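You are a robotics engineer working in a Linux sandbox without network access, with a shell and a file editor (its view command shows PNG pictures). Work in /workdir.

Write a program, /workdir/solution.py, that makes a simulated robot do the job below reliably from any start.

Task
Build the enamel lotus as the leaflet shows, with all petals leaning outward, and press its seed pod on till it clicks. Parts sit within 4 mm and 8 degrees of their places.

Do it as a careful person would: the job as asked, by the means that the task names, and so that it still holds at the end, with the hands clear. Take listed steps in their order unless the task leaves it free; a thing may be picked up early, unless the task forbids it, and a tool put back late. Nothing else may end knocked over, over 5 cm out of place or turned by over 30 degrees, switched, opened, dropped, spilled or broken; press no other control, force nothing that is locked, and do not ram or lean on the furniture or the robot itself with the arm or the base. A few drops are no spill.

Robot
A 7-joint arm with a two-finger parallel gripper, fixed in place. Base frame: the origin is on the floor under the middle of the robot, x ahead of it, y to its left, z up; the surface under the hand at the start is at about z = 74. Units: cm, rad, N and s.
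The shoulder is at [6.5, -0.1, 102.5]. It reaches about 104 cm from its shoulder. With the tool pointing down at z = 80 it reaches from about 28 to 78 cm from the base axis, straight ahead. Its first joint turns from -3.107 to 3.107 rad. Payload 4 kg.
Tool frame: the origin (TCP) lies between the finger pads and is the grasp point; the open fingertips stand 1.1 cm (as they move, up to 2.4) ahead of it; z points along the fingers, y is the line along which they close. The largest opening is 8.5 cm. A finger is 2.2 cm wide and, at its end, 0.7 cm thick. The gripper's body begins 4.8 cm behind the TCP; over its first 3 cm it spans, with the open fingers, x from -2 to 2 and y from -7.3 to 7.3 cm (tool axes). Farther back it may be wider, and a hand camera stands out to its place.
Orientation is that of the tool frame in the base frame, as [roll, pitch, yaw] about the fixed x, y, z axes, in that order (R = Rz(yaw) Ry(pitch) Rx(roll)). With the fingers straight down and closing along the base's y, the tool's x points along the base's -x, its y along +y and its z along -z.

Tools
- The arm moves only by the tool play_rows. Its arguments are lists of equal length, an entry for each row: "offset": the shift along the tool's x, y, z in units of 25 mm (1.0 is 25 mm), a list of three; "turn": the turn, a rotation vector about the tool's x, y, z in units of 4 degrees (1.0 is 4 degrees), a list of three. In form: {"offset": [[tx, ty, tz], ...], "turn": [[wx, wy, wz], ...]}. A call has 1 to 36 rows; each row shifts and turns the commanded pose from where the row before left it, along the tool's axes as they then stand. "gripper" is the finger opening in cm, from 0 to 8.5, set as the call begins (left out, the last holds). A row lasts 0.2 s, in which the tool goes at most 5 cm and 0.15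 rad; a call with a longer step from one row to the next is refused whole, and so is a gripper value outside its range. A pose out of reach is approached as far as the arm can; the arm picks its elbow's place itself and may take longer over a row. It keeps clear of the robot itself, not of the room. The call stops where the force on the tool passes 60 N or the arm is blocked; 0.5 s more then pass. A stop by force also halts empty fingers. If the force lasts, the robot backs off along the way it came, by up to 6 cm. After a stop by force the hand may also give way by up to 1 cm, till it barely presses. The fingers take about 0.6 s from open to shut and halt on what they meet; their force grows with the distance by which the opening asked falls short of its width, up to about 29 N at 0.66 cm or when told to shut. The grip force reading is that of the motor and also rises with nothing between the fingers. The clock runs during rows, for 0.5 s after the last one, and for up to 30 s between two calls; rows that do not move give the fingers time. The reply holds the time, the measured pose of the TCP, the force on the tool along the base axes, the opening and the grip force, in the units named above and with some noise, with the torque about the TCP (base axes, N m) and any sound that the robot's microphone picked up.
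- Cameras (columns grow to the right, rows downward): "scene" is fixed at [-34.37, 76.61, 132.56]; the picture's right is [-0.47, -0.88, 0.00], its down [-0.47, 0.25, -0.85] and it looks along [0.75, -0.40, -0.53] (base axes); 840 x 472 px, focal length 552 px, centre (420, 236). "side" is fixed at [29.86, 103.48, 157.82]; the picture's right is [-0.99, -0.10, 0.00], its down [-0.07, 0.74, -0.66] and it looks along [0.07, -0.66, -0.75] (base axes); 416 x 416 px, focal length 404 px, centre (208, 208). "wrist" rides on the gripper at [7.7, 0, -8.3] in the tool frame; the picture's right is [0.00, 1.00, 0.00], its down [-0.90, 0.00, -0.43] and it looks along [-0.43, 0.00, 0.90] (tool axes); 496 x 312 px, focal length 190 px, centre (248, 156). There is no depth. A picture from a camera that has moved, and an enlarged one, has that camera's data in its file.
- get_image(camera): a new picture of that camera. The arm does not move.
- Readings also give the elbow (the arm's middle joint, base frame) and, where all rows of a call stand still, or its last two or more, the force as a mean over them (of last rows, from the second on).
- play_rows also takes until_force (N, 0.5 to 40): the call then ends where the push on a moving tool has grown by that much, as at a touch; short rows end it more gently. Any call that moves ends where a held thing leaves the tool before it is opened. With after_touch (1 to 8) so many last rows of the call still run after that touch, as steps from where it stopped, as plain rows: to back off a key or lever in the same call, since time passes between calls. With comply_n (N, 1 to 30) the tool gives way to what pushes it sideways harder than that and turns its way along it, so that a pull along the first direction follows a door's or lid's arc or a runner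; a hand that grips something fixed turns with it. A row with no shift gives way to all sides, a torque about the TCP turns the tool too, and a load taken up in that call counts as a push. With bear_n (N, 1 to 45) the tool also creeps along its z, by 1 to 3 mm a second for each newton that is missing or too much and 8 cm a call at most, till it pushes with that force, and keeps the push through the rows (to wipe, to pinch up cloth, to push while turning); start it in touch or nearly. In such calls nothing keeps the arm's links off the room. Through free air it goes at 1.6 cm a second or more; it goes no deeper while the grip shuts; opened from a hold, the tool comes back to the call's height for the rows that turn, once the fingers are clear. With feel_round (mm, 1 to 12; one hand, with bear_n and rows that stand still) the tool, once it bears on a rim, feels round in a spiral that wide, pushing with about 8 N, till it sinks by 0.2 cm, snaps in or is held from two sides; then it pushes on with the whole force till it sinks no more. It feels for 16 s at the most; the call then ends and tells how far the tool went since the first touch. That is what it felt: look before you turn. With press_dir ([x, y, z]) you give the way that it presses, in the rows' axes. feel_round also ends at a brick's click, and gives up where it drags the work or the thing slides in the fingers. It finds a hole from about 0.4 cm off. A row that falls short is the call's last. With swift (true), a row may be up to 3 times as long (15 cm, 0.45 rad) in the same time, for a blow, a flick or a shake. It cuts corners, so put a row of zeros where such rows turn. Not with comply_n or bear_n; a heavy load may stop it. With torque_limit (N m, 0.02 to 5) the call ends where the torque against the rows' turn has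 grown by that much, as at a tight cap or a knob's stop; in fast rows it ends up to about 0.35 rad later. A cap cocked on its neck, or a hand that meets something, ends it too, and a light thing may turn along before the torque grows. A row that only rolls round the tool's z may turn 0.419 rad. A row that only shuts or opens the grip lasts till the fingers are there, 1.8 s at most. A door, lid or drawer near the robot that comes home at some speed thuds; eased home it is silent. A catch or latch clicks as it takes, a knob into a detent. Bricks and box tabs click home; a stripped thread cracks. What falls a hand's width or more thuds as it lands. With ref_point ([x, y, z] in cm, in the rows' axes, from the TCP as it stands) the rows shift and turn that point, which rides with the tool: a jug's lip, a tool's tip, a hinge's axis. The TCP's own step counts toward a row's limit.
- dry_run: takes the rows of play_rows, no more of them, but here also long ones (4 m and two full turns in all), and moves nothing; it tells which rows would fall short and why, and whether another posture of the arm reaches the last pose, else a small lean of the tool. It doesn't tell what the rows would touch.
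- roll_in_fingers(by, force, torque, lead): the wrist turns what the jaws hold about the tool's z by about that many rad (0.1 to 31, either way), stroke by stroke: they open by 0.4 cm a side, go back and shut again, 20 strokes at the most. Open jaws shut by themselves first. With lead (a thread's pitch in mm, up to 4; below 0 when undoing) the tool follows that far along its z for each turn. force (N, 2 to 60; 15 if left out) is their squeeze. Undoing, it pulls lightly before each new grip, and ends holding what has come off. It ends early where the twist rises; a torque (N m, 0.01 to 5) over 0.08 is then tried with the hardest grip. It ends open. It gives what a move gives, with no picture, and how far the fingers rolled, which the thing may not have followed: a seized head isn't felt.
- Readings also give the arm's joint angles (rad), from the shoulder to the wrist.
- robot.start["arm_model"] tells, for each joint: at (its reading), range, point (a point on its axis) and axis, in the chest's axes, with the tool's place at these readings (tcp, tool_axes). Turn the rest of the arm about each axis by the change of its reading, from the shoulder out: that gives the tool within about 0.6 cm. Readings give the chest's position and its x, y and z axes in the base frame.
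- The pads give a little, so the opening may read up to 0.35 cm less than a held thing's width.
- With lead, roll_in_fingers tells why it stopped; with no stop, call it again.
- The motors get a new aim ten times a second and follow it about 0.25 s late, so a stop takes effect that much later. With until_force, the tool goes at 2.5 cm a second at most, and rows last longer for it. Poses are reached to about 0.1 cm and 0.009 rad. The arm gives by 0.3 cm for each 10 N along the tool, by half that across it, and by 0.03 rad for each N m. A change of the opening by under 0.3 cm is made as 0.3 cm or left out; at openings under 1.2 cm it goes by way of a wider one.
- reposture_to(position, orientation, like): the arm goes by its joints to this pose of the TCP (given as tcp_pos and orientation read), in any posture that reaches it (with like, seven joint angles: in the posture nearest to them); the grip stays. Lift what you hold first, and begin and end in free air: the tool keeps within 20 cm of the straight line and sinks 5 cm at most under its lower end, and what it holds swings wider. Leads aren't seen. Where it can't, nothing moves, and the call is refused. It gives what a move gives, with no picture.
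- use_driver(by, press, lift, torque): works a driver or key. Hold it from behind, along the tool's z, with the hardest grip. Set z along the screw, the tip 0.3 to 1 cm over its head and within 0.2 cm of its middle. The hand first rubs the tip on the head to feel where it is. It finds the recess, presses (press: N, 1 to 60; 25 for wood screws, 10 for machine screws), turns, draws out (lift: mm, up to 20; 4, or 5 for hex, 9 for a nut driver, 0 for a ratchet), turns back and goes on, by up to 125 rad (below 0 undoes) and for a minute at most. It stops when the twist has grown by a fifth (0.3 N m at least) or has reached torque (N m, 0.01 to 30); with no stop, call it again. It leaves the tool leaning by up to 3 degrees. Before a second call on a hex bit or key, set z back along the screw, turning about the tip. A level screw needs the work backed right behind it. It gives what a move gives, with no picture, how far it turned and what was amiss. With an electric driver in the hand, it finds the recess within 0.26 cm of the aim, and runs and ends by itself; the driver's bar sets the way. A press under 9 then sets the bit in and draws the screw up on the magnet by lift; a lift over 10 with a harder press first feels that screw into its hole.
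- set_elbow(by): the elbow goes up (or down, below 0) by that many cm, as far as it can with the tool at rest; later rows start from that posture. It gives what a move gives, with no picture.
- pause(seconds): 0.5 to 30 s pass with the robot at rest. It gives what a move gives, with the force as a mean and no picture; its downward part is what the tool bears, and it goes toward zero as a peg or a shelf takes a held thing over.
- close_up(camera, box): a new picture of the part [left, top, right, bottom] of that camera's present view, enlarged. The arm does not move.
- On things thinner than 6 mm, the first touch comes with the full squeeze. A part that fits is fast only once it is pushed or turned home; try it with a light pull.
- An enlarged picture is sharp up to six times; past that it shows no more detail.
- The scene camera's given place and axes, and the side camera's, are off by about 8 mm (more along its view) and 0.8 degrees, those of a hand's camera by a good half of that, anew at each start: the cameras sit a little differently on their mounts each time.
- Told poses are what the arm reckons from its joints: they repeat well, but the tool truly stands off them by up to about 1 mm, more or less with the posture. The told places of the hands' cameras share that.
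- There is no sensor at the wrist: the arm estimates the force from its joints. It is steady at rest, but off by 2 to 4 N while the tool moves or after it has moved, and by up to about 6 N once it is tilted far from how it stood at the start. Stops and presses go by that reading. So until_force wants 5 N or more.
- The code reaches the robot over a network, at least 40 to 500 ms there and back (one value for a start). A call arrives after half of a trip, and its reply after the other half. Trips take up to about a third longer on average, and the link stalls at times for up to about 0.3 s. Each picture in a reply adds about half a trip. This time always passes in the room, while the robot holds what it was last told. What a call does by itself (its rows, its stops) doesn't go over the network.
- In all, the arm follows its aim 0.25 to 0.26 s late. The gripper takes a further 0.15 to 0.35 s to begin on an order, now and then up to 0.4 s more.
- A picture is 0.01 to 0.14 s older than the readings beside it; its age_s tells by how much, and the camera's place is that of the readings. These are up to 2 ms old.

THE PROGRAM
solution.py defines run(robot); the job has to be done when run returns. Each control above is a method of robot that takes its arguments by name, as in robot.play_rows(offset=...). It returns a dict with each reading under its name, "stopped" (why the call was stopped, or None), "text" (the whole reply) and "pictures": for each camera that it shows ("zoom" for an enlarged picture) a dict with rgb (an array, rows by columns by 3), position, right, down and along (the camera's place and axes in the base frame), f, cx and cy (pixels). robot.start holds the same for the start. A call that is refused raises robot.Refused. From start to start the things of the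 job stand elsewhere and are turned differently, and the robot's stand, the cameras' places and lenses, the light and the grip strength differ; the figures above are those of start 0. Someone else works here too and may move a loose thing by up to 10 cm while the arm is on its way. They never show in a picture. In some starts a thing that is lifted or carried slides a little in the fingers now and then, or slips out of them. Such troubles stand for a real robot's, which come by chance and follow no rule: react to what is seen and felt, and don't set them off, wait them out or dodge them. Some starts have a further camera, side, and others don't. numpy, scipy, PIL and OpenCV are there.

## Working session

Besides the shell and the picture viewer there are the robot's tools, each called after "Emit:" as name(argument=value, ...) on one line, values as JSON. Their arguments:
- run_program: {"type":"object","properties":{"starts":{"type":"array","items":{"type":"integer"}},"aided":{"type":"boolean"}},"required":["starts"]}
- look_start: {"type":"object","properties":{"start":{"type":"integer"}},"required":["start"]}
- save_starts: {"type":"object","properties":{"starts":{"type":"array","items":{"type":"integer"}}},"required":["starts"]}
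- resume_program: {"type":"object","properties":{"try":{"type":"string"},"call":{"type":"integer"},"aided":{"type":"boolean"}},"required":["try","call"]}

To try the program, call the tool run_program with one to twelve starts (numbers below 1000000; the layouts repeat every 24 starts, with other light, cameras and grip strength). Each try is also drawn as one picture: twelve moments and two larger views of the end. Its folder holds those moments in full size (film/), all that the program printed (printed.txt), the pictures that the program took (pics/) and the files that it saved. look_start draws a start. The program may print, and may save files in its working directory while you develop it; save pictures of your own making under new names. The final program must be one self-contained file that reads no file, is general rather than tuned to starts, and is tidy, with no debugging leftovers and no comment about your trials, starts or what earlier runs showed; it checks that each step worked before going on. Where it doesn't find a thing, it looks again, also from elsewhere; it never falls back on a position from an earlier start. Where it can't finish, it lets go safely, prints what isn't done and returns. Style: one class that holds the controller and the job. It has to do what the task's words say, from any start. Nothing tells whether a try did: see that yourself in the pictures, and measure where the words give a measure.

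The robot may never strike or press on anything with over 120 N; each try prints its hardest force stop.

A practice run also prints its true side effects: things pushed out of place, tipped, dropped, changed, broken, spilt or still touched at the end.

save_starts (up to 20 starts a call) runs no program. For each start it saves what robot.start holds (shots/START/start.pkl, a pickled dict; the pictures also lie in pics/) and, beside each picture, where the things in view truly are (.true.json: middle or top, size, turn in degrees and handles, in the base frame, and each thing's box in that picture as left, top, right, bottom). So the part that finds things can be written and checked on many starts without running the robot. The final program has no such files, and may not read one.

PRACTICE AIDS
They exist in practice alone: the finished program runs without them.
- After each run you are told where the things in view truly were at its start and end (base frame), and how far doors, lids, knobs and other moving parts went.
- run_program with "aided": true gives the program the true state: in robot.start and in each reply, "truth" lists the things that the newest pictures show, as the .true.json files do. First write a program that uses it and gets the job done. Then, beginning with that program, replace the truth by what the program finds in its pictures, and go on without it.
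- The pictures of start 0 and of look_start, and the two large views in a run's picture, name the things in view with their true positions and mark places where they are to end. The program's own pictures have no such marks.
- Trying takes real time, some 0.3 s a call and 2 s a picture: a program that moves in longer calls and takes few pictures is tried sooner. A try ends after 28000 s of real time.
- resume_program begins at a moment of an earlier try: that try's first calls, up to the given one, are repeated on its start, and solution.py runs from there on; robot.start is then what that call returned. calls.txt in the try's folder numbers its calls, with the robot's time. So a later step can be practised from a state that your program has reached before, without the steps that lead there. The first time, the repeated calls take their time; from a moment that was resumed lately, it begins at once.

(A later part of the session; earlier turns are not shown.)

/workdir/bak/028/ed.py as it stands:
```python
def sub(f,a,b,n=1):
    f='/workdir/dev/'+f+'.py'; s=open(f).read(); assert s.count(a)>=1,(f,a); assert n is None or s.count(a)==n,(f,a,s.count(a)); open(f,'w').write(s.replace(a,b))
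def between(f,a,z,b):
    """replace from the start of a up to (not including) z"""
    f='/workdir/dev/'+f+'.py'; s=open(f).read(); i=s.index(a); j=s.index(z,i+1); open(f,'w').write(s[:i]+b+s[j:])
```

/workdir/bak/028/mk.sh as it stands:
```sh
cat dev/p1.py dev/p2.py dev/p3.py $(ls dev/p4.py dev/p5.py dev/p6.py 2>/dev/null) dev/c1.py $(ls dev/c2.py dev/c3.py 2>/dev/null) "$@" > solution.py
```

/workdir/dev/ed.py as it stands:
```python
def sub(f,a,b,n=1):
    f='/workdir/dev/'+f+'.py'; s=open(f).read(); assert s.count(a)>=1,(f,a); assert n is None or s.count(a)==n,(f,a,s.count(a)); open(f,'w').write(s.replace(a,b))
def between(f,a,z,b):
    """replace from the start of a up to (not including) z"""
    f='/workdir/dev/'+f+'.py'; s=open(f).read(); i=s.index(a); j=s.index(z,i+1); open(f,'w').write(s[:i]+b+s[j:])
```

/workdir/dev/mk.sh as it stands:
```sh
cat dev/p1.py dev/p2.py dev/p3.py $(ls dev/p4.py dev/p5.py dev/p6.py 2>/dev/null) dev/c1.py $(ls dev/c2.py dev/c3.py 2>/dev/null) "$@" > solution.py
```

Emit:
run_program(starts=[105,106,107,108,109,110,111,112,113,114,115,116])

```text
start 105: the program ran to its end; ended at 1648 s after 881 calls; force stops 0; side effects: none; picture: runs/035_start105/film.png
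truly, at the start (base frame, cm): lotus stand middle [49.2, 34.3, 78.5], turned -158.0 degrees; large petal middle [12.0, 55.9, 74.4], turned -49.0 degrees; large petal middle [21.3, 42.4, 74.4], turned -163.0 degrees; large petal middle [32.9, 71.9, 74.7], turned 35.0 degrees; large petal middle [14.6, 69.2, 74.9], turned 11.0 degrees; large petal middle [33.3, 61.4, 75.2], turned 19.0 degrees; small petal middle [70.4, 28.8, 75.4], turned -58.0 degrees; small petal middle [59.2, 8.7, 75.8], turned 59.0 degrees; small petal middle [63.1, 9.8, 77.1], turned 166.0 degrees; small petal middle [59.0, 25.3, 74.9], turned 75.0 degrees; small petal middle [53.3, 14.6, 75.8], turned 57.0 degrees; seed pod middle [81.9, 17.4, 76.4], turned -151.0 degrees; large petal board middle [24.9, 60.5, 75.2], turned -57.0 degrees
truly, at the end (base frame, cm): lotus stand middle [49.2, 34.3, 78.5], turned -158.0 degrees; large petal middle [47.5, 27.3, 83.7], turned -104.0 degrees; large petal middle [55.3, 30.5, 83.7], turned -32.0 degrees; large petal middle [42.1, 33.8, 83.7], turned -176.0 degrees; large petal middle [46.5, 40.9, 83.7], turned 112.0 degrees; large petal middle [54.7, 38.9, 83.7], turned 40.0 degrees; small petal middle [45.9, 36.4, 84.4], turned 148.0 degrees; small petal middle [50.7, 30.7, 84.4], turned -68.0 degrees; small petal middle [50.2, 38.1, 84.4], turned 76.0 degrees; small petal middle [53.1, 34.5, 84.4], turned 4.0 degrees; small petal middle [46.2, 31.8, 84.4], turned -140.0 degrees; seed pod middle [49.2, 34.3, 84.1], turned 175.0 degrees; small petal board middle [68.2, 15.9, 75.2], turned -45.0 degrees; lotus leaflet middle [72.1, 51.6, 87.3], turned -50.0 degrees
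The lotus is built and its pod has clicked.

start 106: the program ran to its end; ended at 1828 s after 830 calls; force stops 0; side effects: none; picture: runs/035_start106/film.png
truly, at the start (base frame, cm): lotus stand middle [37.6, 41.4, 78.5], turned 156.0 degrees; large petal middle [0.7, 63.3, 75.5], turned -127.0 degrees; large petal middle [18.9, 80.4, 74.5], turned -62.0 degrees; large petal middle [30.7, 64.7, 74.7], turned -42.0 degrees; large petal middle [7.4, 57.8, 75.5], turned -125.0 degrees; large petal middle [22.8, 67.7, 75.2], turned -67.0 degrees; small petal middle [67.9, 35.4, 75.2], turned -116.0 degrees; small petal middle [44.5, 23.2, 75.4], turned -144.0 degrees; small petal middle [66.6, 14.9, 75.3], turned 72.0 degrees; small petal middle [57.0, 26.7, 76.1], turned 99.0 degrees; small petal middle [61.8, 39.4, 75.3], turned 72.0 degrees; seed pod middle [80.1, 10.0, 75.5], turned -64.0 degrees; large petal board middle [14.6, 66.4, 75.2], turned -40.0 degrees
truly, at the end (base frame, cm): lotus stand middle [37.6, 41.4, 78.5], turned 156.0 degrees; large petal middle [32.2, 46.1, 83.7], turned 138.0 degrees; large petal middle [31.4, 37.8, 83.7], turned -150.0 degrees; large petal middle [44.7, 40.7, 83.7], turned -6.0 degrees; large petal middle [39.1, 34.4, 83.7], turned -78.0 degrees; large petal middle [40.4, 48.0, 83.7], turned 66.0 degrees; small petal middle [36.0, 37.8, 84.4], turned -114.0 degrees; small petal middle [33.7, 41.8, 84.4], turned 174.0 degrees; small petal middle [40.9, 43.4, 84.4], turned 30.0 degrees; small petal middle [36.7, 45.2, 84.4], turned 102.0 degrees; small petal middle [40.5, 38.8, 84.4], turned -42.0 degrees; seed pod middle [37.6, 41.4, 84.1], turned -111.0 degrees; small petal board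 middle [60.8, 25.1, 75.2], turned -40.0 degrees
Setback: the held thing left the tool.
The lotus is built and its pod has clicked.

start 107: the program ran to its end; ended at 1564 s after 842 calls; force stops 0; side effects: none; picture: runs/035_start107/film.png
truly, at the start (base frame, cm): lotus stand middle [41.9, 43.5, 78.5], turned -104.0 degrees; large petal middle [8.4, 68.0, 75.2], turned -58.0 degrees; large petal middle [20.7, 74.9, 75.2], turned -47.0 degrees; large petal middle [21.0, 44.2, 74.3], turned -138.0 degrees; large petal middle [24.6, 59.6, 75.2], turned -123.0 degrees; large petal middle [32.1, 67.5, 75.0], turned -108.0 degrees; small petal middle [63.1, 34.0, 75.3], turned -77.0 degrees; small petal middle [57.8, 6.7, 74.5], turned 145.0 degrees; small petal middle [67.8, 14.1, 75.4], turned 146.0 degrees; small petal middle [73.3, 8.7, 74.7], turned 180.0 degrees; small petal middle [69.0, 29.7, 75.4], turned 179.0 degrees; seed pod middle [73.7, 24.2, 76.4], turned 166.0 degrees; small petal board middle [65.2, 19.6, 75.2], turned -45.0 degrees
truly, at the end (base frame, cm): lotus stand middle [41.9, 43.5, 78.5], turned -104.0 degrees; large petal middle [38.1, 37.5, 83.7], turned -122.0 degrees; large petal middle [46.5, 38.1, 83.7], turned -50.0 degrees; large petal middle [35.0, 45.3, 83.7], turned 166.0 degrees; large petal middle [48.5, 46.2, 83.7], turned 22.0 degrees; large petal middle [41.4, 50.7, 83.7], turned 94.0 degrees; small petal middle [45.7, 42.6, 84.4], turned -14.0 degrees; small petal middle [42.2, 39.6, 84.4], turned -86.0 degrees; small petal middle [39.4, 46.6, 84.4], turned 130.0 degrees; small petal middle [44.0, 46.9, 84.4], turned 58.0 degrees; small petal middle [38.3, 42.1, 84.4], turned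 -158.0 degrees; seed pod middle [41.9, 43.5, 84.1], turned 142.0 degrees; lotus leaflet middle [63.4, 58.4, 87.3], turned -49.0 degrees; small petal board middle [65.2, 19.6, 75.2], turned -45.0 degrees
The lotus is built and its pod has clicked.

start 108: the program ran to its end; ended at 1814 s after 950 calls; force stops 0; side effects: none; picture: runs/035_start108/film.png
truly, at the start (base frame, cm): lotus stand middle [46.8, 32.4, 78.5], turned 21.0 degrees; large petal middle [16.3, 56.7, 75.5], turned 178.0 degrees; large petal middle [24.4, 70.6, 75.0], turned -142.0 degrees; large petal middle [34.4, 66.4, 74.9], turned 54.0 degrees; large petal middle [11.5, 68.7, 74.6], turned 25.0 degrees; large petal middle [30.3, 53.8, 75.2], turned -36.0 degrees; small petal middle [56.4, 16.7, 79.1], turned 43.0 degrees; small petal middle [70.1, 20.5, 75.4], turned -44.0 degrees; small petal middle [67.6, 13.0, 75.5], turned -7.0 degrees; small petal middle [64.6, 29.6, 75.2], turned -80.0 degrees; small petal middle [74.6, 23.9, 75.4], turned 4.0 degrees; seed pod middle [74.9, 10.1, 76.4], turned 120.0 degrees; large petal board middle [21.8, 59.9, 75.2], turned -32.0 degrees
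truly, at the end (base frame, cm): lotus stand middle [46.8, 32.4, 78.5], turned 21.0 degrees; large petal middle [49.4, 25.7, 83.7], turned -69.0 degrees; large petal middle [40.7, 36.2, 83.7], turned 147.0 degrees; large petal middle [48.5, 39.3, 83.7], turned 75.0 degrees; large petal middle [41.3, 27.8, 83.7], turned -141.0 degrees; large petal middle [53.9, 32.8, 83.7], turned 3.0 degrees; small petal middle [49.8, 34.8, 84.4], turned 39.0 degrees; small petal middle [45.3, 36.0, 84.4], turned 111.0 degrees; small petal middle [50.1, 30.3, 84.4], turned -33.0 degrees; small petal middle [42.9, 32.1, 84.4], turned -177.0 degrees; small petal middle [45.8, 28.6, 84.4], turned -105.0 degrees; seed pod middle [46.8, 32.4, 84.1], turned 64.0 degrees; small petal board middle [67.7, 15.4, 75.2], turned -47.0 degrees
Setback: the part has left the fingers.
The lotus is built and its pod has clicked.

start 109: the program ran to its end; ended at 1977 s after 1021 calls; force stops 0; side effects: none; picture: runs/035_start109/film.png
truly, at the start (base frame, cm): lotus stand middle [39.6, 41.1, 78.5], turned -104.0 degrees; large petal middle [6.6, 61.3, 75.1], turned -46.0 degrees; large petal middle [24.2, 53.8, 75.2], turned -32.0 degrees; large petal middle [20.7, 70.7, 75.3], turned 165.0 degrees; large petal middle [33.4, 57.3, 75.1], turned -68.0 degrees; large petal middle [28.4, 75.4, 74.4], turned -85.0 degrees; small petal middle [65.5, 33.4, 75.3], turned -47.0 degrees; small petal middle [74.1, 23.6, 75.4], turned 2.0 degrees; small petal middle [65.4, 0.5, 74.5], turned -52.0 degrees; small petal middle [48.7, 20.3, 75.3], turned 94.0 degrees; small petal middle [78.5, 19.5, 75.3], turned -176.0 degrees; seed pod middle [68.7, 13.3, 76.4], turned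 147.0 degrees; large petal board middle [21.1, 61.9, 75.2], turned -51.0 degrees
truly, at the end (base frame, cm): lotus stand middle [39.6, 41.1, 78.5], turned -104.0 degrees; large petal middle [32.6, 42.8, 83.7], turned 166.0 degrees; large petal middle [46.2, 43.7, 83.7], turned 22.0 degrees; large petal middle [44.2, 35.6, 83.7], turned -50.0 degrees; large petal middle [39.1, 48.2, 83.7], turned 94.0 degrees; large petal middle [35.8, 35.0, 83.7], turned -122.0 degrees; small petal middle [37.1, 44.1, 84.4], turned 130.0 degrees; small petal middle [35.9, 39.6, 84.4], turned -158.0 degrees; small petal middle [43.4, 40.2, 84.4], turned -14.0 degrees; small petal middle [41.7, 44.4, 84.4], turned 58.0 degrees; small petal middle [39.9, 37.2, 84.4], turned -86.0 degrees; seed pod middle [39.6, 41.1, 84.1], turned 157.0 degrees; small petal board middle [64.6, 20.0, 75.2], turned -45.0 degrees; lotus leaflet middle [56.8, 66.8, 87.3], turned -39.0 degrees
The lotus is built and its pod has clicked.

start 110: the program ran to its end; ended at 2382 s after 1104 calls; force stops 0; side effects: none; picture: runs/035_start110/film.png
truly, at the start (base frame, cm): lotus stand middle [44.9, 25.5, 78.5], turned -45.0 degrees; large petal middle [40.0, 58.0, 75.0], turned -125.0 degrees; large petal middle [10.0, 60.0, 74.7], turned 177.0 degrees; large petal middle [26.4, 38.4, 74.4], turned -6.0 degrees; large petal middle [15.8, 47.2, 74.3], turned -39.0 degrees; large petal middle [24.2, 66.5, 75.2], turned -46.0 degrees; small petal middle [69.4, 27.8, 75.0], turned -84.0 degrees; small petal middle [69.7, -2.9, 75.2], turned 4.0 degrees; small petal middle [84.1, 13.7, 75.3], turned -163.0 degrees; small petal middle [75.8, 21.7, 75.4], turned -37.0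 degrees; small petal middle [57.5, 6.5, 74.5], turned -61.0 degrees; seed pod middle [71.4, -10.9, 75.5], turned -133.0 degrees; small petal board middle [71.8, 12.4, 75.2], turned -45.0 degrees
truly, at the end (base frame, cm): lotus stand middle [44.9, 25.5, 78.5], turned -45.0 degrees; large petal middle [51.9, 26.5, 83.7], turned 9.0 degrees; large petal middle [46.0, 32.5, 83.7], turned 81.0 degrees; large petal middle [48.1, 19.1, 83.7], turned -63.0 degrees; large petal middle [38.5, 28.7, 83.7], turned 153.0 degrees; large petal middle [39.8, 20.4, 83.7], turned -135.0 degrees; small petal middle [47.7, 28.2, 84.4], turned 45.0 degrees; small petal middle [43.1, 29.0, 84.4], turned 117.0 degrees; small petal middle [48.4, 23.7, 84.4], turned -27.0 degrees; small petal middle [41.0, 24.8, 84.4], turned -171.0 degrees; small petal middle [44.3, 21.6, 84.4], turned -99.0 degrees; seed pod middle [44.9, 25.5, 84.1], turned -66.0 degrees; small petal board middle [71.8, 12.4, 75.2], turned -45.0 degrees
Setback: stopped in row 5: the held thing left the tool.
Setback: the fingers did not close on the large petal.
The lotus is built and its pod has clicked.

start 111: the program ran to its end; ended at 1446 s after 736 calls; force stops 0; side effects: none; picture: runs/035_start111/film.png
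truly, at the start (base frame, cm): lotus stand middle [29.8, 38.3, 78.5], turned 151.0 degrees; large petal middle [5.3, 58.9, 74.7], turned -76.0 degrees; large petal middle [16.9, 59.7, 76.1], turned -135.0 degrees; large petal middle [16.4, 51.2, 76.2], turned 56.0 degrees; large petal middle [34.8, 63.5, 75.0], turned 117.0 degrees; large petal middle [19.1, 79.4, 75.0], turned -112.0 degrees; small petal middle [60.9, 6.5, 75.8], turned 48.0 degrees; small petal middle [79.1, 19.1, 75.3], turned 141.0 degrees; small petal middle [61.7, 34.2, 75.3], turned -143.0 degrees; small petal middle [68.4, 30.9, 75.4], turned 56.0 degrees; small petal middle [50.0, 15.1, 74.8], turned -5.0 degrees; seed pod middle [66.5, 24.5, 76.4], turned 114.0 degrees; small petal board middle [63.0, 20.5, 75.2], turned -46.0 degrees
truly, at the end (base frame, cm): lotus stand middle [29.8, 38.3, 78.5], turned 151.0 degrees; large petal middle [36.8, 36.9, 83.7], turned -11.0 degrees; large petal middle [33.3, 44.5, 83.7], turned 61.0 degrees; large petal middle [23.4, 35.2, 83.7], turned -155.0 degrees; large petal middle [24.9, 43.5, 83.7], turned 133.0 degrees; large petal middle [30.8, 31.2, 83.7], turned -83.0 degrees; small petal middle [26.0, 39.0, 84.4], turned 169.0 degrees; small petal middle [32.5, 35.4, 84.4], turned -47.0 degrees; small petal middle [29.3, 42.2, 84.4], turned 97.0 degrees; small petal middle [28.0, 34.8, 84.4], turned -119.0 degrees; small petal middle [33.4, 39.9, 84.4], turned 25.0 degrees; seed pod middle [29.8, 38.3, 84.1], turned 137.0 degrees; small petal board middle [63.0, 20.5, 75.2], turned -46.0 degrees
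The lotus is built and its pod has clicked.

start 112: the program ran to its end; ended at 1656 s after 885 calls; force stops 0; side effects: none; picture: runs/035_start112/film.png
truly, at the start (base frame, cm): lotus stand middle [37.2, 35.6, 78.5], turned -50.0 degrees; large petal middle [13.7, 58.2, 76.6], turned -82.0 degrees; large petal middle [23.4, 55.1, 75.2], turned 165.0 degrees; large petal middle [33.2, 61.5, 75.2], turned -55.0 degrees; large petal middle [27.5, 74.6, 74.7], turned -27.0 degrees; large petal middle [17.3, 47.8, 74.7], turned -72.0 degrees; small petal middle [71.5, 30.5, 74.6], turned 172.0 degrees; small petal middle [48.9, 19.3, 75.8], turned -35.0 degrees; small petal middle [68.2, 14.8, 75.4], turned -170.0 degrees; small petal middle [61.7, 3.5, 75.1], turned 18.0 degrees; small petal middle [63.7, 25.0, 76.1], turned 41.0 degrees; seed pod middle [75.9, 20.4, 76.4], turned -67.0 degrees; large petal board middle [21.4, 62.2, 75.2], turned -41.0 degrees
truly, at the end (base frame, cm): lotus stand middle [37.2, 35.6, 78.5], turned -50.0 degrees; large petal middle [31.7, 31.1, 83.7], turned -140.0 degrees; large petal middle [39.8, 29.0, 83.7], turned -68.0 degrees; large petal middle [44.3, 36.1, 83.7], turned 4.0 degrees; large petal middle [31.1, 39.5, 83.7], turned 148.0 degrees; large petal middle [38.9, 42.5, 83.7], turned 76.0 degrees; small petal middle [33.2, 35.4, 84.4], turned -176.0 degrees; small petal middle [36.2, 31.8, 84.4], turned -104.0 degrees; small petal middle [40.2, 38.1, 84.4], turned 40.0 degrees; small petal middle [35.7, 39.3, 84.4], turned 112.0 degrees; small petal middle [40.5, 33.6, 84.4], turned -32.0 degrees; seed pod middle [37.2, 35.6, 84.1], turned -57.0 degrees; small petal board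 middle [64.4, 18.7, 75.2], turned -41.0 degrees
The lotus is built and its pod has clicked.

start 113: the program ran to its end; ended at 2625 s after 1220 calls; force stops 0; side effects: none; picture: runs/035_start113/film.png
truly, at the start (base frame, cm): lotus stand middle [53.7, 8.2, 78.5], turned 45.0 degrees; large petal middle [49.1, 55.2, 75.2], turned -107.0 degrees; large petal middle [44.0, 31.9, 74.4], turned 26.0 degrees; large petal middle [60.6, 33.9, 75.0], turned -91.0 degrees; large petal middle [61.2, 54.8, 75.2], turned -161.0 degrees; large petal middle [58.9, 48.3, 75.6], turned 123.0 degrees; small petal middle [64.8, -6.1, 75.3], turned 161.0 degrees; small petal middle [63.5, -17.3, 75.4], turned -53.0 degrees; small petal middle [54.5, -33.0, 74.5], turned -168.0 degrees; small petal middle [64.9, -27.8, 75.3], turned 31.0 degrees; small petal middle [51.3, -30.3, 74.6], turned 143.0 degrees; seed pod middle [40.2, -26.7, 75.8], turned 132.0 degrees
truly, at the end (base frame, cm): lotus stand middle [53.8, 8.2, 78.5], turned 45.0 degrees; large petal middle [50.6, 1.8, 83.7], turned -117.0 degrees; large petal middle [58.9, 3.2, 83.7], turned -45.0 degrees; large petal middle [52.6, 15.3, 83.7], turned 99.0 degrees; large petal middle [60.1, 11.6, 83.7], turned 27.0 degrees; large petal middle [46.7, 9.3, 83.7], turned 171.0 degrees; small petal middle [54.4, 4.4, 84.4], turned -81.0 degrees; small petal middle [50.3, 6.5, 84.4], turned -153.0 degrees; small petal middle [57.6, 7.7, 84.4], turned -9.0 degrees; small petal middle [55.5, 11.7, 84.4], turned 63.0 degrees; small petal middle [51.0, 11.0, 84.4], turned 135.0 degrees; seed pod middle [53.8, 8.2, 84.1], turned 118.0 degrees; small petal board middle [54.5, -17.0,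 75.2], turned -90.0 degrees; lotus leaflet middle [86.2, 14.3, 87.3], turned -87.0 degrees
Setback: stopped in row 4: the held thing left the tool.
Setback: the held thing left the tool.
Setback: the held thing left the tool.
The lotus is built and its pod has clicked.

start 114: the program ran to its end; ended at 1520 s after 790 calls; force stops 0; side effects: none; picture: runs/035_start114/film.png
truly, at the start (base frame, cm): lotus stand middle [32.4, 27.1, 78.5], turned 0.0 degrees; large petal middle [33.0, 60.8, 74.4], turned 132.0 degrees; large petal middle [5.5, 60.1, 76.0], turned 73.0 degrees; large petal middle [13.4, 47.3, 76.4], turned 62.0 degrees; large petal middle [11.9, 64.5, 76.6], turned 44.0 degrees; large petal middle [20.6, 60.8, 75.3], turned -119.0 degrees; small petal middle [49.9, 16.8, 79.1], turned 45.0 degrees; small petal middle [62.9, -1.5, 74.6], turned 69.0 degrees; small petal middle [67.2, 21.1, 75.4], turned 14.0 degrees; small petal middle [44.5, 18.3, 74.6], turned 18.0 degrees; small petal middle [53.9, 6.2, 76.0], turned 53.0 degrees; seed pod middle [67.8, 14.4, 76.4], turned 38.0 degrees; large petal board middle [14.6, 59.9, 75.2], turned -43.0 degrees
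truly, at the end (base frame, cm): lotus stand middle [32.4, 27.1, 78.5], turned 0.0 degrees; large petal middle [39.2, 24.9, 83.7], turned -18.0 degrees; large petal middle [32.4, 20.0, 83.7], turned -90.0 degrees; large petal middle [36.6, 32.9, 83.7], turned 54.0 degrees; large petal middle [28.2, 32.9, 83.7], turned 126.0 degrees; large petal middle [25.6, 24.9, 83.7], turned -162.0 degrees; small petal middle [32.4, 31.0, 84.4], turned 90.0 degrees; small petal middle [34.7, 23.9, 84.4], turned -54.0 degrees; small petal middle [28.7, 28.3, 84.4], turned 162.0 degrees; small petal middle [36.1, 28.4, 84.4], turned 18.0 degrees; small petal middle [30.1, 23.9, 84.4], turned -126.0 degrees; seed pod middle [32.4, 27.1, 84.1], turned 54.0 degrees; small petal board middle [61.2, 15.9, 75.2], turned -45.0 degrees
Setback: the fingers did not close on the large petal.
solution.py:311: RuntimeWarning: divide by zero encountered in scalar divide
  q = np.clip(q + step * min(1, 0.3 / np.abs(step).max()), low, high)
The lotus is built and its pod has clicked.

start 115: the program ran to its end; ended at 2599 s after 1227 calls; force stops 0; side effects: none; picture: runs/035_start115/film.png
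truly, at the start (base frame, cm): lotus stand middle [48.2, 19.2, 78.5], turned -45.0 degrees; large petal middle [19.7, 59.3, 75.0], turned 20.0 degrees; large petal middle [43.6, 49.6, 75.2], turned 55.0 degrees; large petal middle [36.4, 40.6, 74.7], turned -67.0 degrees; large petal middle [33.4, 64.4, 75.2], turned -29.0 degrees; large petal middle [36.1, 57.8, 75.2], turned 141.0 degrees; small petal middle [76.1, 15.6, 76.0], turned -67.0 degrees; small petal middle [74.3, 22.8, 75.4], turned -44.0 degrees; small petal middle [60.5, 7.3, 76.3], turned 57.0 degrees; small petal middle [76.1, 2.3, 76.1], turned 53.0 degrees; small petal middle [69.9, -5.0, 74.5], turned -56.0 degrees; seed pod middle [88.4, 7.9, 76.3], turned -15.0 degrees; large petal board middle [30.8, 53.4, 75.2], turned -45.0 degrees
truly, at the end (base frame, cm): lotus stand middle [48.2, 19.2, 78.5], turned -45.0 degrees; large petal middle [41.8, 22.5, 83.7], turned 153.0 degrees; large petal middle [49.3, 26.3, 83.7], turned 81.0 degrees; large petal middle [51.5, 12.9, 83.7], turned -63.0 degrees; large petal middle [55.2, 20.4, 83.7], turned 9.0 degrees; large petal middle [43.2, 14.2, 83.7], turned -135.0 degrees; small petal middle [47.6, 15.4, 84.4], turned -99.0 degrees; small petal middle [46.4, 22.7, 84.4], turned 117.0 degrees; small petal middle [44.3, 18.6, 84.4], turned -171.0 degrees; small petal middle [51.7, 17.5, 84.4], turned -27.0 degrees; small petal middle [50.9, 22.1, 84.4], turned 45.0 degrees; seed pod middle [48.2, 19.2, 84.1], turned 159.0 degrees; small petal board middle [74.7, 10.5, 75.2], turned -37.0 degrees
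Setback: the fingers did not close on the large petal.
Setback: stopped in row 3: the held thing left the tool.
Setback: the held thing left the tool.
Setback: the held thing left the tool.
The lotus is built and its pod has clicked.

start 116: the program ran to its end; ended at 1806 s after 952 calls; force stops 0; side effects: none; picture: runs/035_start116/film.png
truly, at the start (base frame, cm): lotus stand middle [47.1, 29.8, 78.5], turned -82.0 degrees; large petal middle [10.7, 57.7, 75.6], turned -158.0 degrees; large petal middle [30.8, 53.9, 75.0], turned 123.0 degrees; large petal middle [20.7, 44.1, 74.5], turned -14.0 degrees; large petal middle [16.1, 71.8, 74.7], turned 168.0 degrees; large petal middle [36.6, 65.2, 74.9], turned -51.0 degrees; small petal middle [54.8, 18.3, 75.3], turned 15.0 degrees; small petal middle [73.6, 9.8, 75.3], turned 122.0 degrees; small petal middle [68.9, -2.8, 74.6], turned 12.0 degrees; small petal middle [78.6, 15.8, 75.3], turned 145.0 degrees; small petal middle [57.9, 7.6, 75.8], turned 38.0 degrees; seed pod middle [68.5, 11.3, 76.4], turned 163.0 degrees; small petal board middle [66.2, 15.6, 75.2], turned -37.0 degrees
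truly, at the end (base frame, cm): lotus stand middle [47.1, 29.8, 78.5], turned -82.0 degrees; large petal middle [52.2, 34.8, 83.7], turned 44.0 degrees; large petal middle [43.9, 36.2, 83.7], turned 116.0 degrees; large petal middle [53.4, 26.5, 83.7], turned -28.0 degrees; large petal middle [40.0, 28.8, 83.7], turned -172.0 degrees; large petal middle [45.9, 22.8, 83.7], turned -100.0 degrees; small petal middle [44.3, 27.1, 84.4], turned -136.0 degrees; small petal middle [51.0, 30.4, 84.4], turned 8.0 degrees; small petal middle [47.8, 33.7, 84.4], turned 80.0 degrees; small petal middle [48.8, 26.3, 84.4], turned -64.0 degrees; small petal middle [43.6, 31.7, 84.4], turned 152.0 degrees; seed pod middle [47.1, 29.8, 84.1], turned -136.0 degrees; small petal board middle [66.3, 15.6, 75.2], turned -37.0 degrees
Setback: the fingers did not close on the small petal.
The lotus is built and its pod has clicked.
```

```bash
cd /workdir && python3 - <<'E'
exec(open('dev/ed.py').read())
sub('p2','q + step * min(1, 0.3 / np.abs(step).max())','q + step / max(1, np.abs(step).max() / 0.3)')
E
sh dev/mk.sh; diff bak/035/solution.py solution.py; python3 -c "import solution"; mkdir -p bak/036 && cp solution.py dev/p?.py dev/c?.py bak/036/
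```

```text
311c311
<         q = np.clip(q + step * min(1, 0.3 / np.abs(step).max()), low, high)
---
>         q = np.clip(q + step / max(1, np.abs(step).max() / 0.3), low, high)
```

Emit:
run_program(starts=[117,118,119,120,121,122,123,124,125,126,127,128])

```text
start 117: the program ran to its end; ended at 1647 s after 800 calls; force stops 0; side effects: none; picture: runs/036_start117/film.png
truly, at the start (base frame, cm): lotus stand middle [41.3, 24.7, 78.5], turned -87.0 degrees; large petal middle [26.5, 53.6, 75.0], turned 146.0 degrees; large petal middle [20.7, 61.9, 76.0], turned 18.0 degrees; large petal middle [21.8, 48.5, 78.4], turned 52.0 degrees; large petal middle [28.8, 67.6, 74.7], turned 35.0 degrees; large petal middle [7.9, 61.9, 75.0], turned -80.0 degrees; small petal middle [59.6, 2.6, 75.8], turned 31.0 degrees; small petal middle [49.9, 10.4, 74.8], turned 17.0 degrees; small petal middle [69.3, -1.6, 75.0], turned -115.0 degrees; small petal middle [67.9, 27.1, 75.4], turned 46.0 degrees; small petal middle [75.9, 17.2, 75.4], turned -58.0 degrees; seed pod middle [74.1, 2.6, 76.1], turned -9.0 degrees; large petal board middle [18.7, 58.6, 75.2], turned -38.0 degrees
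truly, at the end (base frame, cm): lotus stand middle [41.4, 24.7, 78.5], turned -87.0 degrees; large petal middle [38.9, 31.4, 83.7], turned 111.0 degrees; large petal middle [39.5, 17.8, 83.7], turned -105.0 degrees; large petal middle [46.9, 29.1, 83.7], turned 39.0 degrees; large petal middle [47.3, 20.7, 83.7], turned -33.0 degrees; large petal middle [34.2, 24.4, 83.7], turned -177.0 degrees; small petal middle [38.1, 26.8, 84.4], turned 147.0 degrees; small petal middle [38.3, 22.2, 84.4], turned -141.0 degrees; small petal middle [42.4, 28.4, 84.4], turned 75.0 degrees; small petal middle [45.3, 24.9, 84.4], turned 3.0 degrees; small petal middle [42.8, 21.0, 84.4], turned -69.0 degrees; seed pod middle [41.4, 24.7, 84.1], turned 114.0 degrees; small petal board middle [66.0, 12.6, 75.2], turned -50.0 degrees
The lotus is built and its pod has clicked.

start 118: the program ran to its end; ended at 1568 s after 786 calls; force stops 0; side effects: none; picture: runs/036_start118/film.png
truly, at the start (base frame, cm): lotus stand middle [30.4, 35.4, 78.5], turned 89.0 degrees; large petal middle [6.1, 59.3, 74.7], turned -82.0 degrees; large petal middle [26.2, 56.3, 75.0], turned 118.0 degrees; large petal middle [18.0, 47.9, 74.7], turned -85.0 degrees; large petal middle [33.7, 67.9, 75.0], turned 172.0 degrees; large petal middle [28.0, 73.3, 74.9], turned 128.0 degrees; small petal middle [67.3, 22.7, 75.4], turned -154.0 degrees; small petal middle [74.3, 23.3, 74.9], turned -97.0 degrees; small petal middle [45.5, 20.3, 74.7], turned 78.0 degrees; small petal middle [61.2, 8.6, 75.3], turned -97.0 degrees; small petal middle [65.3, 13.6, 75.4], turned -131.0 degrees; seed pod middle [61.0, 34.1, 76.4], turned -147.0 degrees; small petal board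 middle [60.1, 22.0, 75.2], turned -59.0 degrees
truly, at the end (base frame, cm): lotus stand middle [30.4, 35.4, 78.5], turned 89.0 degrees; large petal middle [32.5, 28.6, 83.7], turned -73.0 degrees; large petal middle [37.5, 35.4, 83.7], turned -1.0 degrees; large petal middle [24.7, 39.7, 83.7], turned 143.0 degrees; large petal middle [32.7, 42.2, 83.7], turned 71.0 degrees; large petal middle [24.6, 31.3, 83.7], turned -145.0 degrees; small petal middle [33.5, 33.1, 84.4], turned -37.0 degrees; small petal middle [29.1, 31.7, 84.4], turned -109.0 degrees; small petal middle [33.6, 37.7, 84.4], turned 35.0 degrees; small petal middle [29.2, 39.2, 84.4], turned 107.0 degrees; small petal middle [26.5, 35.5, 84.4], turned 179.0 degrees; seed pod middle [30.4, 35.4, 84.1], turned -165.0 degrees; small petal board middle [60.1, 22.0, 75.2], turned -59.0 degrees; lotus leaflet middle [64.1, 56.6, 87.3], turned -45.0 degrees
The lotus is built and its pod has clicked.

start 119: the program ran to its end; ended at 1971 s after 895 calls; force stops 0; side effects: none; picture: runs/036_start119/film.png
truly, at the start (base frame, cm): lotus stand middle [24.5, 35.8, 78.5], turned 141.0 degrees; large petal middle [4.3, 64.5, 74.8], turned -146.0 degrees; large petal middle [23.9, 57.1, 75.2], turned 178.0 degrees; large petal middle [19.0, 46.7, 76.4], turned -135.0 degrees; large petal middle [15.1, 52.3, 76.3], turned -138.0 degrees; large petal middle [24.2, 70.6, 74.5], turned -74.0 degrees; small petal middle [57.6, 25.4, 75.3], turned -42.0 degrees; small petal middle [76.6, 14.1, 75.4], turned 70.0 degrees; small petal middle [71.9, 6.0, 75.2], turned 126.0 degrees; small petal middle [59.5, 32.5, 74.6], turned 12.0 degrees; small petal middle [41.4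, 11.2, 74.5], turned -171.0 degrees; seed pod middle [70.2, 17.3, 76.4], turned -70.0 degrees; small petal board middle [62.5, 14.9, 75.2], turned -40.0 degrees; lotus leaflet middle [61.6, 61.7, 87.3], turned -29.0 degrees
truly, at the end (base frame, cm): lotus stand middle [24.5, 35.8, 78.5], turned 141.0 degrees; large petal middle [17.7, 33.9, 83.7], turned -165.0 degrees; large petal middle [20.7, 41.8, 83.7], turned 123.0 degrees; large petal middle [31.2, 33.2, 83.7], turned -21.0 degrees; large petal middle [29.0, 41.3, 83.7], turned 51.0 degrees; large petal middle [24.1, 28.7, 83.7], turned -93.0 degrees; small petal middle [24.8, 39.7, 84.4], turned 87.0 degrees; small petal middle [26.7, 32.5, 84.4], turned -57.0 degrees; small petal middle [20.9, 37.2, 84.4], turned 159.0 degrees; small petal middle [28.3, 36.8, 84.4], turned 15.0 degrees; small petal middle [22.1, 32.8, 84.4], turned -129.0 degrees; seed pod middle [24.5, 35.8, 84.1], turned 51.0 degrees
The lotus is built and its pod has clicked.

start 120: the program ran to its end; ended at 1710 s after 876 calls; force stops 0; side effects: none; picture: runs/036_start120/film.png
truly, at the start (base frame, cm): lotus stand middle [38.8, 32.6, 78.5], turned 101.0 degrees; large petal middle [11.4, 58.5, 74.8], turned -51.0 degrees; large petal middle [33.6, 54.7, 75.2], turned 83.0 degrees; large petal middle [24.3, 48.7, 76.0], turned 20.0 degrees; large petal middle [21.9, 68.0, 75.0], turned -135.0 degrees; large petal middle [27.6, 73.0, 74.5], turned -126.0 degrees; small petal middle [60.0, 13.7, 79.1], turned 46.0 degrees; small petal middle [55.2, 11.5, 75.8], turned 15.0 degrees; small petal middle [64.3, 1.0, 74.7], turned 89.0 degrees; small petal middle [59.5, 7.9, 75.6], turned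 11.0 degrees; small petal middle [87.0, 9.1, 74.5], turned -133.0 degrees; seed pod middle [73.4, 21.4, 76.4], turned -140.0 degrees; small petal board middle [71.3, 13.1, 75.2], turned -44.0 degrees
truly, at the end (base frame, cm): lotus stand middle [38.8, 32.6, 78.5], turned 101.0 degrees; large petal middle [42.3, 26.4, 83.7], turned -61.0 degrees; large petal middle [39.7, 39.7, 83.7], turned 83.0 degrees; large petal middle [45.8, 34.0, 83.7], turned 11.0 degrees; large petal middle [34.0, 27.4, 83.7], turned -133.0 degrees; large petal middle [32.3, 35.5, 83.7], turned 155.0 degrees; small petal middle [41.5, 35.5, 84.4], turned 47.0 degrees; small petal middle [38.4, 28.7, 84.4], turned -97.0 degrees; small petal middle [42.4, 31.0, 84.4], turned -25.0 degrees; small petal middle [36.9, 36.0, 84.4], turned 119.0 degrees; small petal middle [35.0, 31.8, 84.4], turned -169.0 degrees; seed pod middle [38.8, 32.6, 84.1], turned -94.0 degrees; small petal board middle [71.3, 13.1, 75.2], turned -44.0 degrees; lotus leaflet middle [75.5, 48.3, 87.3], turned -54.0 degrees
Setback: the held thing left the tool.
The lotus is built and its pod has clicked.

start 121: the program ran to its end; ended at 2401 s after 1296 calls; force stops 0; side effects: none; picture: runs/036_start121/film.png
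truly, at the start (base frame, cm): lotus stand middle [50.4, 27.8, 78.5], turned 94.0 degrees; large petal middle [12.7, 57.5, 74.3], turned -148.0 degrees; large petal middle [25.7, 48.9, 76.1], turned 108.0 degrees; large petal middle [42.3, 60.0, 74.8], turned 101.0 degrees; large petal middle [20.9, 67.2, 74.7], turned 106.0 degrees; large petal middle [35.2, 48.5, 75.0], turned 144.0 degrees; small petal middle [57.0, 14.4, 75.3], turned -85.0 degrees; small petal middle [70.7, 27.6, 75.3], turned 123.0 degrees; small petal middle [64.4, 4.8, 75.8], turned 74.0 degrees; small petal middle [73.7, 9.7, 76.0], turned -72.0 degrees; small petal middle [79.0, 19.1, 75.3], turned -138.0 degrees; seed pod middle [84.3, 11.3, 76.4], turned -60.0 degrees; small petal board middle [71.7, 13.9, 75.2], turned -52.0 degrees
truly, at the end (base frame, cm): lotus stand middle [50.4, 27.8, 78.5], turned 94.0 degrees; large petal middle [44.9, 23.3, 83.7], turned -140.0 degrees; large petal middle [53.0, 21.2, 83.7], turned -68.0 degrees; large petal middle [44.4, 31.7, 83.7], turned 148.0 degrees; large petal middle [52.2, 34.7, 83.7], turned 76.0 degrees; large petal middle [57.5, 28.3, 83.7], turned 4.0 degrees; small petal middle [56.9, 14.5, 75.3], turned -85.0 degrees; small petal middle [53.4, 30.3, 84.4], turned 40.0 degrees; small petal middle [53.7, 25.7, 84.4], turned -32.0 degrees; small petal middle [46.5, 27.6, 84.4], turned -176.0 degrees; small petal middle [46.4, 46.4, 74.5], turned 49.0 degrees; seed pod middle [84.2, 11.2, 76.4], turned -60.0 degrees; lotus leaflet middle [73.6, 55.6, 87.3], turned -43.0 degrees; large petal board middle [29.5, 53.9, 75.2], turned -36.0 degrees; small petal board middle [71.6, 13.9, 75.2], turned -53.0 degrees
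Setback: the fingers did not close on the large petal.
Setback: the tab does not find its slot.
Setback: the rack is not where it was.
Setback: the rack is not where it was.
Setback: the rack is not where it was.
Setback: the part has left the fingers.
Setback: the rack is not where it was.
Setback: the rack is not where it was.
Setback: the rack is not where it was.
Setback: the rack is not where it was.
Setback: the rack is not where it was.
Setback: the rack is not where it was.
Setback: the rack is not where it was.
Setback: the rack is not where it was.
Setback: the rack is not where it was.
Giving up: repeated attempts brought no progress.
Not in place: 2 x small petal, 1 x seed pod.

start 122: the program ran to its end; ended at 2225 s after 1009 calls; force stops 0; side effects: none; picture: runs/036_start122/film.png
truly, at the start (base frame, cm): lotus stand middle [35.3, 37.4, 78.5], turned 26.0 degrees; large petal middle [7.7, 61.5, 75.0], turned -117.0 degrees; large petal middle [19.5, 45.2, 74.6], turned 139.0 degrees; large petal middle [27.0, 62.2, 76.4], turned -150.0 degrees; large petal middle [20.5, 72.9, 75.0], turned 7.0 degrees; large petal middle [32.1, 56.1, 75.2], turned 72.0 degrees; small petal middle [57.9, 12.5, 76.4], turned 87.0 degrees; small petal middle [59.2, 4.2, 74.5], turned -54.0 degrees; small petal middle [70.8, 5.7, 76.1], turned 21.0 degrees; small petal middle [71.0, 28.0, 75.4], turned 8.0 degrees; small petal middle [74.9, 20.6, 75.4], turned 108.0 degrees; seed pod middle [85.9, 17.4, 75.8], turned 116.0 degrees; small petal board middle [70.2, 14.5, 75.2], turned -46.0 degrees
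truly, at the end (base frame, cm): lotus stand middle [35.3, 37.4, 78.5], turned 26.0 degrees; large petal middle [29.0, 40.7, 83.7], turned 152.0 degrees; large petal middle [38.4, 31.0, 83.7], turned -64.0 degrees; large petal middle [42.4, 38.4, 83.7], turned 8.0 degrees; large petal middle [30.1, 32.5, 83.7], turned -136.0 degrees; large petal middle [36.5, 44.4, 83.7], turned 80.0 degrees; small petal middle [38.1, 40.1, 84.4], turned 44.0 degrees; small petal middle [38.8, 35.6, 84.4], turned -28.0 degrees; small petal middle [31.4, 36.9, 84.4], turned -172.0 degrees; small petal middle [33.6, 40.9, 84.4], turned 116.0 degrees; small petal middle [34.6, 33.5, 84.4], turned -100.0 degrees; seed pod middle [35.3, 37.4, 84.1], turned -164.0 degrees; small petal board middle [70.2, 14.6, 75.2], turned -46.0 degrees
Setback: the held thing left the tool.
Setback: the held thing left the tool.
The lotus is built and its pod has clicked.

start 123: the program ran to its end; ended at 2142 s after 1036 calls; force stops 0; side effects: none; picture: runs/036_start123/film.png
truly, at the start (base frame, cm): lotus stand middle [42.1, 26.5, 78.5], turned 57.0 degrees; large petal middle [34.5, 54.8, 75.0], turned -122.0 degrees; large petal middle [21.8, 65.5, 75.2], turned -30.0 degrees; large petal middle [24.9, 43.5, 75.2], turned -165.0 degrees; large petal middle [8.3, 54.9, 75.2], turned -55.0 degrees; large petal middle [29.5, 60.5, 74.7], turned 54.0 degrees; small petal middle [64.6, 28.7, 75.2], turned -34.0 degrees; small petal middle [62.4, 22.0, 76.2], turned 164.0 degrees; small petal middle [49.2, 10.0, 74.6], turned -28.0 degrees; small petal middle [77.9, 16.5, 74.5], turned -37.0 degrees; small petal middle [66.4, 17.7, 76.1], turned 27.0 degrees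; seed pod middle [68.7, 3.6, 76.4], turned -18.0 degrees; large petal board middle [19.1, 52.5, 75.2], turned -40.0 degrees; small petal board middle [63.8, 12.9, 75.2], turned -57.0 degrees; lotus leaflet middle [66.7, 50.6, 87.3], turned -40.0 degrees
truly, at the end (base frame, cm): lotus stand middle [42.1, 26.5, 78.5], turned 57.0 degrees; large petal middle [47.6, 31.1, 83.7], turned 39.0 degrees; large petal middle [48.1, 22.7, 83.7], turned -33.0 degrees; large petal middle [35.0, 26.1, 83.7], turned -177.0 degrees; large petal middle [40.3, 19.6, 83.7], turned -105.0 degrees; large petal middle [39.5, 33.2, 83.7], turned 111.0 degrees; small petal middle [43.1, 30.3, 84.4], turned 75.0 degrees; small petal middle [39.1, 24.0, 84.4], turned -141.0 degrees; small petal middle [43.5, 22.9, 84.4], turned -69.0 degrees; small petal middle [38.8, 28.6, 84.4], turned 147.0 degrees; small petal middle [46.0, 26.8, 84.4], turned 3.0 degrees; seed pod middle [42.1, 26.5, 84.1], turned -20.0 degrees; small petal board middle [63.8, 12.9, 75.2], turned -57.0 degrees
Setback: stopped in row 2: the held thing left the tool.
The lotus is built and its pod has clicked.

start 124: the program ran to its end; ended at 1814 s after 904 calls; force stops 0; side effects: none; picture: runs/036_start124/film.png
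truly, at the start (base frame, cm): lotus stand middle [52.9, 6.4, 78.5], turned 67.0 degrees; large petal middle [44.3, 50.2, 74.7], turned 62.0 degrees; large petal middle [58.7, 28.0, 75.2], turned 4.0 degrees; large petal middle [63.7, 45.5, 75.0], turned -164.0 degrees; large petal middle [66.1, 27.7, 74.7], turned 19.0 degrees; large petal middle [63.9, 35.9, 75.2], turned -61.0 degrees; small petal middle [63.1, -23.0, 75.4], turned 7.0 degrees; small petal middle [61.9, -37.8, 75.3], turned 118.0 degrees; small petal middle [50.4, -39.1, 75.3], turned -54.0 degrees; small petal middle [67.5, -29.7, 74.9], turned -87.0 degrees; small petal middle [43.0, -17.1, 75.3], turned -110.0 degrees; seed pod middle [63.9, -6.8, 75.5], turned -98.0 degrees
truly, at the end (base frame, cm): lotus stand middle [52.9, 6.4, 78.5], turned 67.0 degrees; large petal middle [49.2, 12.5, 83.7], turned 121.0 degrees; large petal middle [52.2, -0.7, 83.7], turned -95.0 degrees; large petal middle [57.5, 11.7, 83.7], turned 49.0 degrees; large petal middle [45.9, 4.7, 83.7], turned -167.0 degrees; large petal middle [59.4, 3.6, 83.7], turned -23.0 degrees; small petal middle [53.2, 10.3, 84.4], turned 85.0 degrees; small petal middle [50.3, 3.4, 84.4], turned -131.0 degrees; small petal middle [56.7, 7.3, 84.4], turned 13.0 degrees; small petal middle [49.2, 7.9, 84.4], turned 157.0 degrees; small petal middle [54.9, 3.0, 84.4], turned -59.0 degrees; seed pod middle [52.9, 6.4, 84.1], turned -56.0 degrees; small petal board middle [54.5, -27.0, 75.2], turned -90.0 degrees; lotus leaflet middle [87.5, -0.3, 87.3], turned -104.0 degrees
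Setback: the held thing left the tool.
The lotus is built and its pod has clicked.

start 125: the program ran to its end; ended at 2236 s after 1037 calls; force stops 0; side effects: none; picture: runs/036_start125/film.png
truly, at the start (base frame, cm): lotus stand middle [34.0, 25.0, 78.5], turned -1.0 degrees; large petal middle [6.3, 52.1, 74.4], turned -70.0 degrees; large petal middle [31.2, 48.6, 75.0], turned 140.0 degrees; large petal middle [19.1, 42.8, 75.6], turned -90.0 degrees; large petal middle [21.1, 67.4, 75.2], turned -133.0 degrees; large petal middle [32.9, 63.3, 74.7], turned -2.0 degrees; small petal middle [63.4, 23.4, 75.3], turned -144.0 degrees; small petal middle [52.1, 6.9, 76.0], turned 94.0 degrees; small petal middle [71.0, -7.0, 74.5], turned 60.0 degrees; small petal middle [75.5, 13.5, 75.3], turned -105.0 degrees; small petal middle [54.8, 2.0, 75.0], turned -10.0 degrees; seed pod middle [73.1, 2.6, 76.4], turned 95.0 degrees; small petal board middle [66.1, 9.1, 75.2], turned -42.0 degrees
truly, at the end (base frame, cm): lotus stand middle [34.0, 25.0, 78.5], turned -1.0 degrees; large petal middle [38.4, 30.6, 83.7], turned 53.0 degrees; large petal middle [40.8, 22.6, 83.7], turned -19.0 degrees; large petal middle [27.2, 22.9, 83.7], turned -163.0 degrees; large petal middle [30.0, 30.9, 83.7], turned 125.0 degrees; large petal middle [33.9, 17.8, 83.7], turned -91.0 degrees; small petal middle [30.3, 26.3, 84.4], turned 161.0 degrees; small petal middle [37.8, 26.1, 84.4], turned 17.0 degrees; small petal middle [34.2, 28.9, 84.4], turned 89.0 degrees; small petal middle [31.6, 21.9, 84.4], turned -127.0 degrees; small petal middle [36.3, 21.8, 84.4], turned -55.0 degrees; seed pod middle [34.0, 25.0, 84.1], turned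 172.0 degrees; small petal board middle [66.1, 9.1, 75.2], turned -42.0 degrees
Setback: stopped in row 2: the held thing left the tool.
Setback: the held thing left the tool.
Setback: the held thing left the tool.
The lotus is built and its pod has clicked.

start 126: the program ran to its end; ended at 2787 s after 1320 calls; force stops 0; side effects: none; picture: runs/036_start126/film.png
truly, at the start (base frame, cm): lotus stand middle [29.0, 44.4, 78.5], turned 4.0 degrees; large petal middle [3.1, 60.6, 76.0], turned 82.0 degrees; large petal middle [6.3, 81.1, 74.7], turned 29.0 degrees; large petal middle [10.9, 69.0, 75.3], turned 162.0 degrees; large petal middle [23.8, 69.3, 74.7], turned 12.0 degrees; large petal middle [14.1, 75.1, 75.0], turned -178.0 degrees; small petal middle [55.8, 23.5, 75.4], turned -120.0 degrees; small petal middle [47.2, 11.5, 74.6], turned -7.0 degrees; small petal middle [58.5, 32.2, 75.4], turned 32.0 degrees; small petal middle [66.8, 25.6, 74.6], turned -163.0 degrees; small petal middle [51.4, 40.2, 75.4], turned 163.0 degrees; seed pod middle [52.9, 33.9, 76.4], turned -80.0 degrees; large petal board middle [8.0, 65.2, 75.2], turned -23.0 degrees
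truly, at the end (base frame, cm): lotus stand middle [29.0, 44.4, 78.5], turned 4.0 degrees; large petal middle [32.8, 50.5, 83.7], turned 58.0 degrees; large petal middle [22.3, 41.8, 83.7], turned -158.0 degrees; large petal middle [24.4, 49.9, 83.7], turned 130.0 degrees; large petal middle [35.9, 42.7, 83.7], turned -14.0 degrees; large petal middle [29.4, 37.3, 83.7], turned -86.0 degrees; small petal middle [28.7, 48.4, 84.4], turned 94.0 degrees; small petal middle [32.6, 45.9, 84.4], turned 22.0 degrees; small petal middle [26.9, 41.1, 84.4], turned -122.0 degrees; small petal middle [31.4, 41.4, 84.4], turned -50.0 degrees; small petal middle [25.2, 45.4, 84.4], turned 166.0 degrees; seed pod middle [29.0, 44.4, 84.1], turned -47.0 degrees; small petal board middle [50.1, 26.7, 75.2], turned -40.0 degrees; lotus leaflet middle [51.2, 65.6, 87.3], turned -44.0 degrees
Setback: the held thing left the tool.
Setback: the part has left the fingers.
Setback: the fingers did not close on the small petal.
Setback: the held thing left the tool.
Setback: stopped in row 6: the held thing left the tool.
Setback: the held thing left the tool.
Setback: the held thing left the tool.
The lotus is built and its pod has clicked.

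start 127: the program ran to its end; ended at 2305 s after 1115 calls; force stops 0; side effects: none; picture: runs/036_start127/film.png
truly, at the start (base frame, cm): lotus stand middle [35.6, 36.3, 78.5], turned -104.0 degrees; large petal middle [26.2, 70.9, 74.7], turned 14.0 degrees; large petal middle [33.6, 58.3, 75.0], turned 102.0 degrees; large petal middle [20.2, 55.3, 75.2], turned -10.0 degrees; large petal middle [8.7, 63.8, 74.8], turned -170.0 degrees; large petal middle [4.6, 54.2, 74.4], turned -46.0 degrees; small petal middle [61.9, -6.3, 74.5], turned -158.0 degrees; small petal middle [60.2, 0.8, 75.4], turned 153.0 degrees; small petal middle [70.6, 23.0, 75.3], turned 164.0 degrees; small petal middle [61.3, 26.8, 75.0], turned -105.0 degrees; small petal middle [70.0, 4.2, 75.3], turned 139.0 degrees; seed pod middle [76.3, 12.3, 76.4], turned 149.0 degrees; large petal board middle [20.6, 58.3, 75.2], turned -39.0 degrees
truly, at the end (base frame, cm): lotus stand middle [35.7, 36.3, 78.5], turned -104.0 degrees; large petal middle [28.7, 38.0, 83.7], turned 166.0 degrees; large petal middle [42.3, 38.9, 83.7], turned 22.0 degrees; large petal middle [31.9, 30.2, 83.7], turned -122.0 degrees; large petal middle [35.2, 43.4, 83.7], turned 94.0 degrees; large petal middle [40.2, 30.8, 83.7], turned -50.0 degrees; small petal middle [37.7, 39.6, 84.4], turned 58.0 degrees; small petal middle [32.0, 34.8, 84.4], turned -158.0 degrees; small petal middle [33.1, 39.3, 84.4], turned 130.0 degrees; small petal middle [39.5, 35.3, 84.4], turned -14.0 degrees; small petal middle [35.9, 32.3, 84.4], turned -86.0 degrees; seed pod middle [35.7, 36.3, 84.1], turned 28.0 degrees; lotus leaflet middle [68.8, 50.6, 87.3], turned -52.0 degrees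; small petal board middle [64.7, 12.4, 75.2], turned -45.0 degrees
Setback: the part has left the fingers.
Setback: the held thing left the tool.
Setback: stopped in row 4: the held thing left the tool.
Setback: the fingers did not close on the small petal.
Setback: the held thing left the tool.
The lotus is built and its pod has clicked.

start 128: the program ran to its end; ended at 1947 s after 986 calls; force stops 0; side effects: none; picture: runs/036_start128/film.png
truly, at the start (base frame, cm): lotus stand middle [47.2, 14.1, 78.5], turned 94.0 degrees; large petal middle [71.1, 47.5, 75.2], turned 91.0 degrees; large petal middle [61.2, 33.8, 75.0], turned 85.0 degrees; large petal middle [59.6, 52.7, 76.5], turned -32.0 degrees; large petal middle [45.8, 44.2, 74.7], turned -159.0 degrees; large petal middle [46.3, 33.3, 74.4], turned 98.0 degrees; small petal middle [68.4, -33.8, 74.6], turned 44.0 degrees; small petal middle [68.4, -21.4, 75.4], turned -94.0 degrees; small petal middle [72.0, -16.8, 74.6], turned 117.0 degrees; small petal middle [63.7, -12.8, 76.1], turned 14.0 degrees; small petal middle [46.4, -31.4, 75.1], turned 114.0 degrees; seed pod middle [52.1, -22.4, 76.4], turned 115.0 degrees; small petal board middle [58.2, -19.0, 75.2], turned -96.0 degrees
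truly, at the end (base frame, cm): lotus stand middle [47.2, 14.1, 78.5], turned 94.0 degrees; large petal middle [54.3, 14.6, 83.7], turned 4.0 degrees; large petal middle [49.8, 7.5, 83.7], turned -68.0 degrees; large petal middle [41.2, 17.9, 83.7], turned 148.0 degrees; large petal middle [48.9, 21.0, 83.7], turned 76.0 degrees; large petal middle [41.7, 9.5, 83.7], turned -140.0 degrees; small petal middle [50.2, 16.6, 84.4], turned 40.0 degrees; small petal middle [50.5, 12.0, 84.4], turned -32.0 degrees; small petal middle [43.3, 13.9, 84.4], turned -176.0 degrees; small petal middle [45.7, 17.8, 84.4], turned 112.0 degrees; small petal middle [46.2, 10.3, 84.4], turned -104.0 degrees; seed pod middle [47.2, 14.1, 84.1], turned 64.0 degrees; small petal board middle [58.2, -19.0, 75.2], turned -96.0 degrees; lotus leaflet middle [86.3, 11.7, 87.3], turned -85.0 degrees
Setback: the stand is not where it was.
Setback: the fingers did not close on the large petal.
The lotus is built and its pod has clicked.
```

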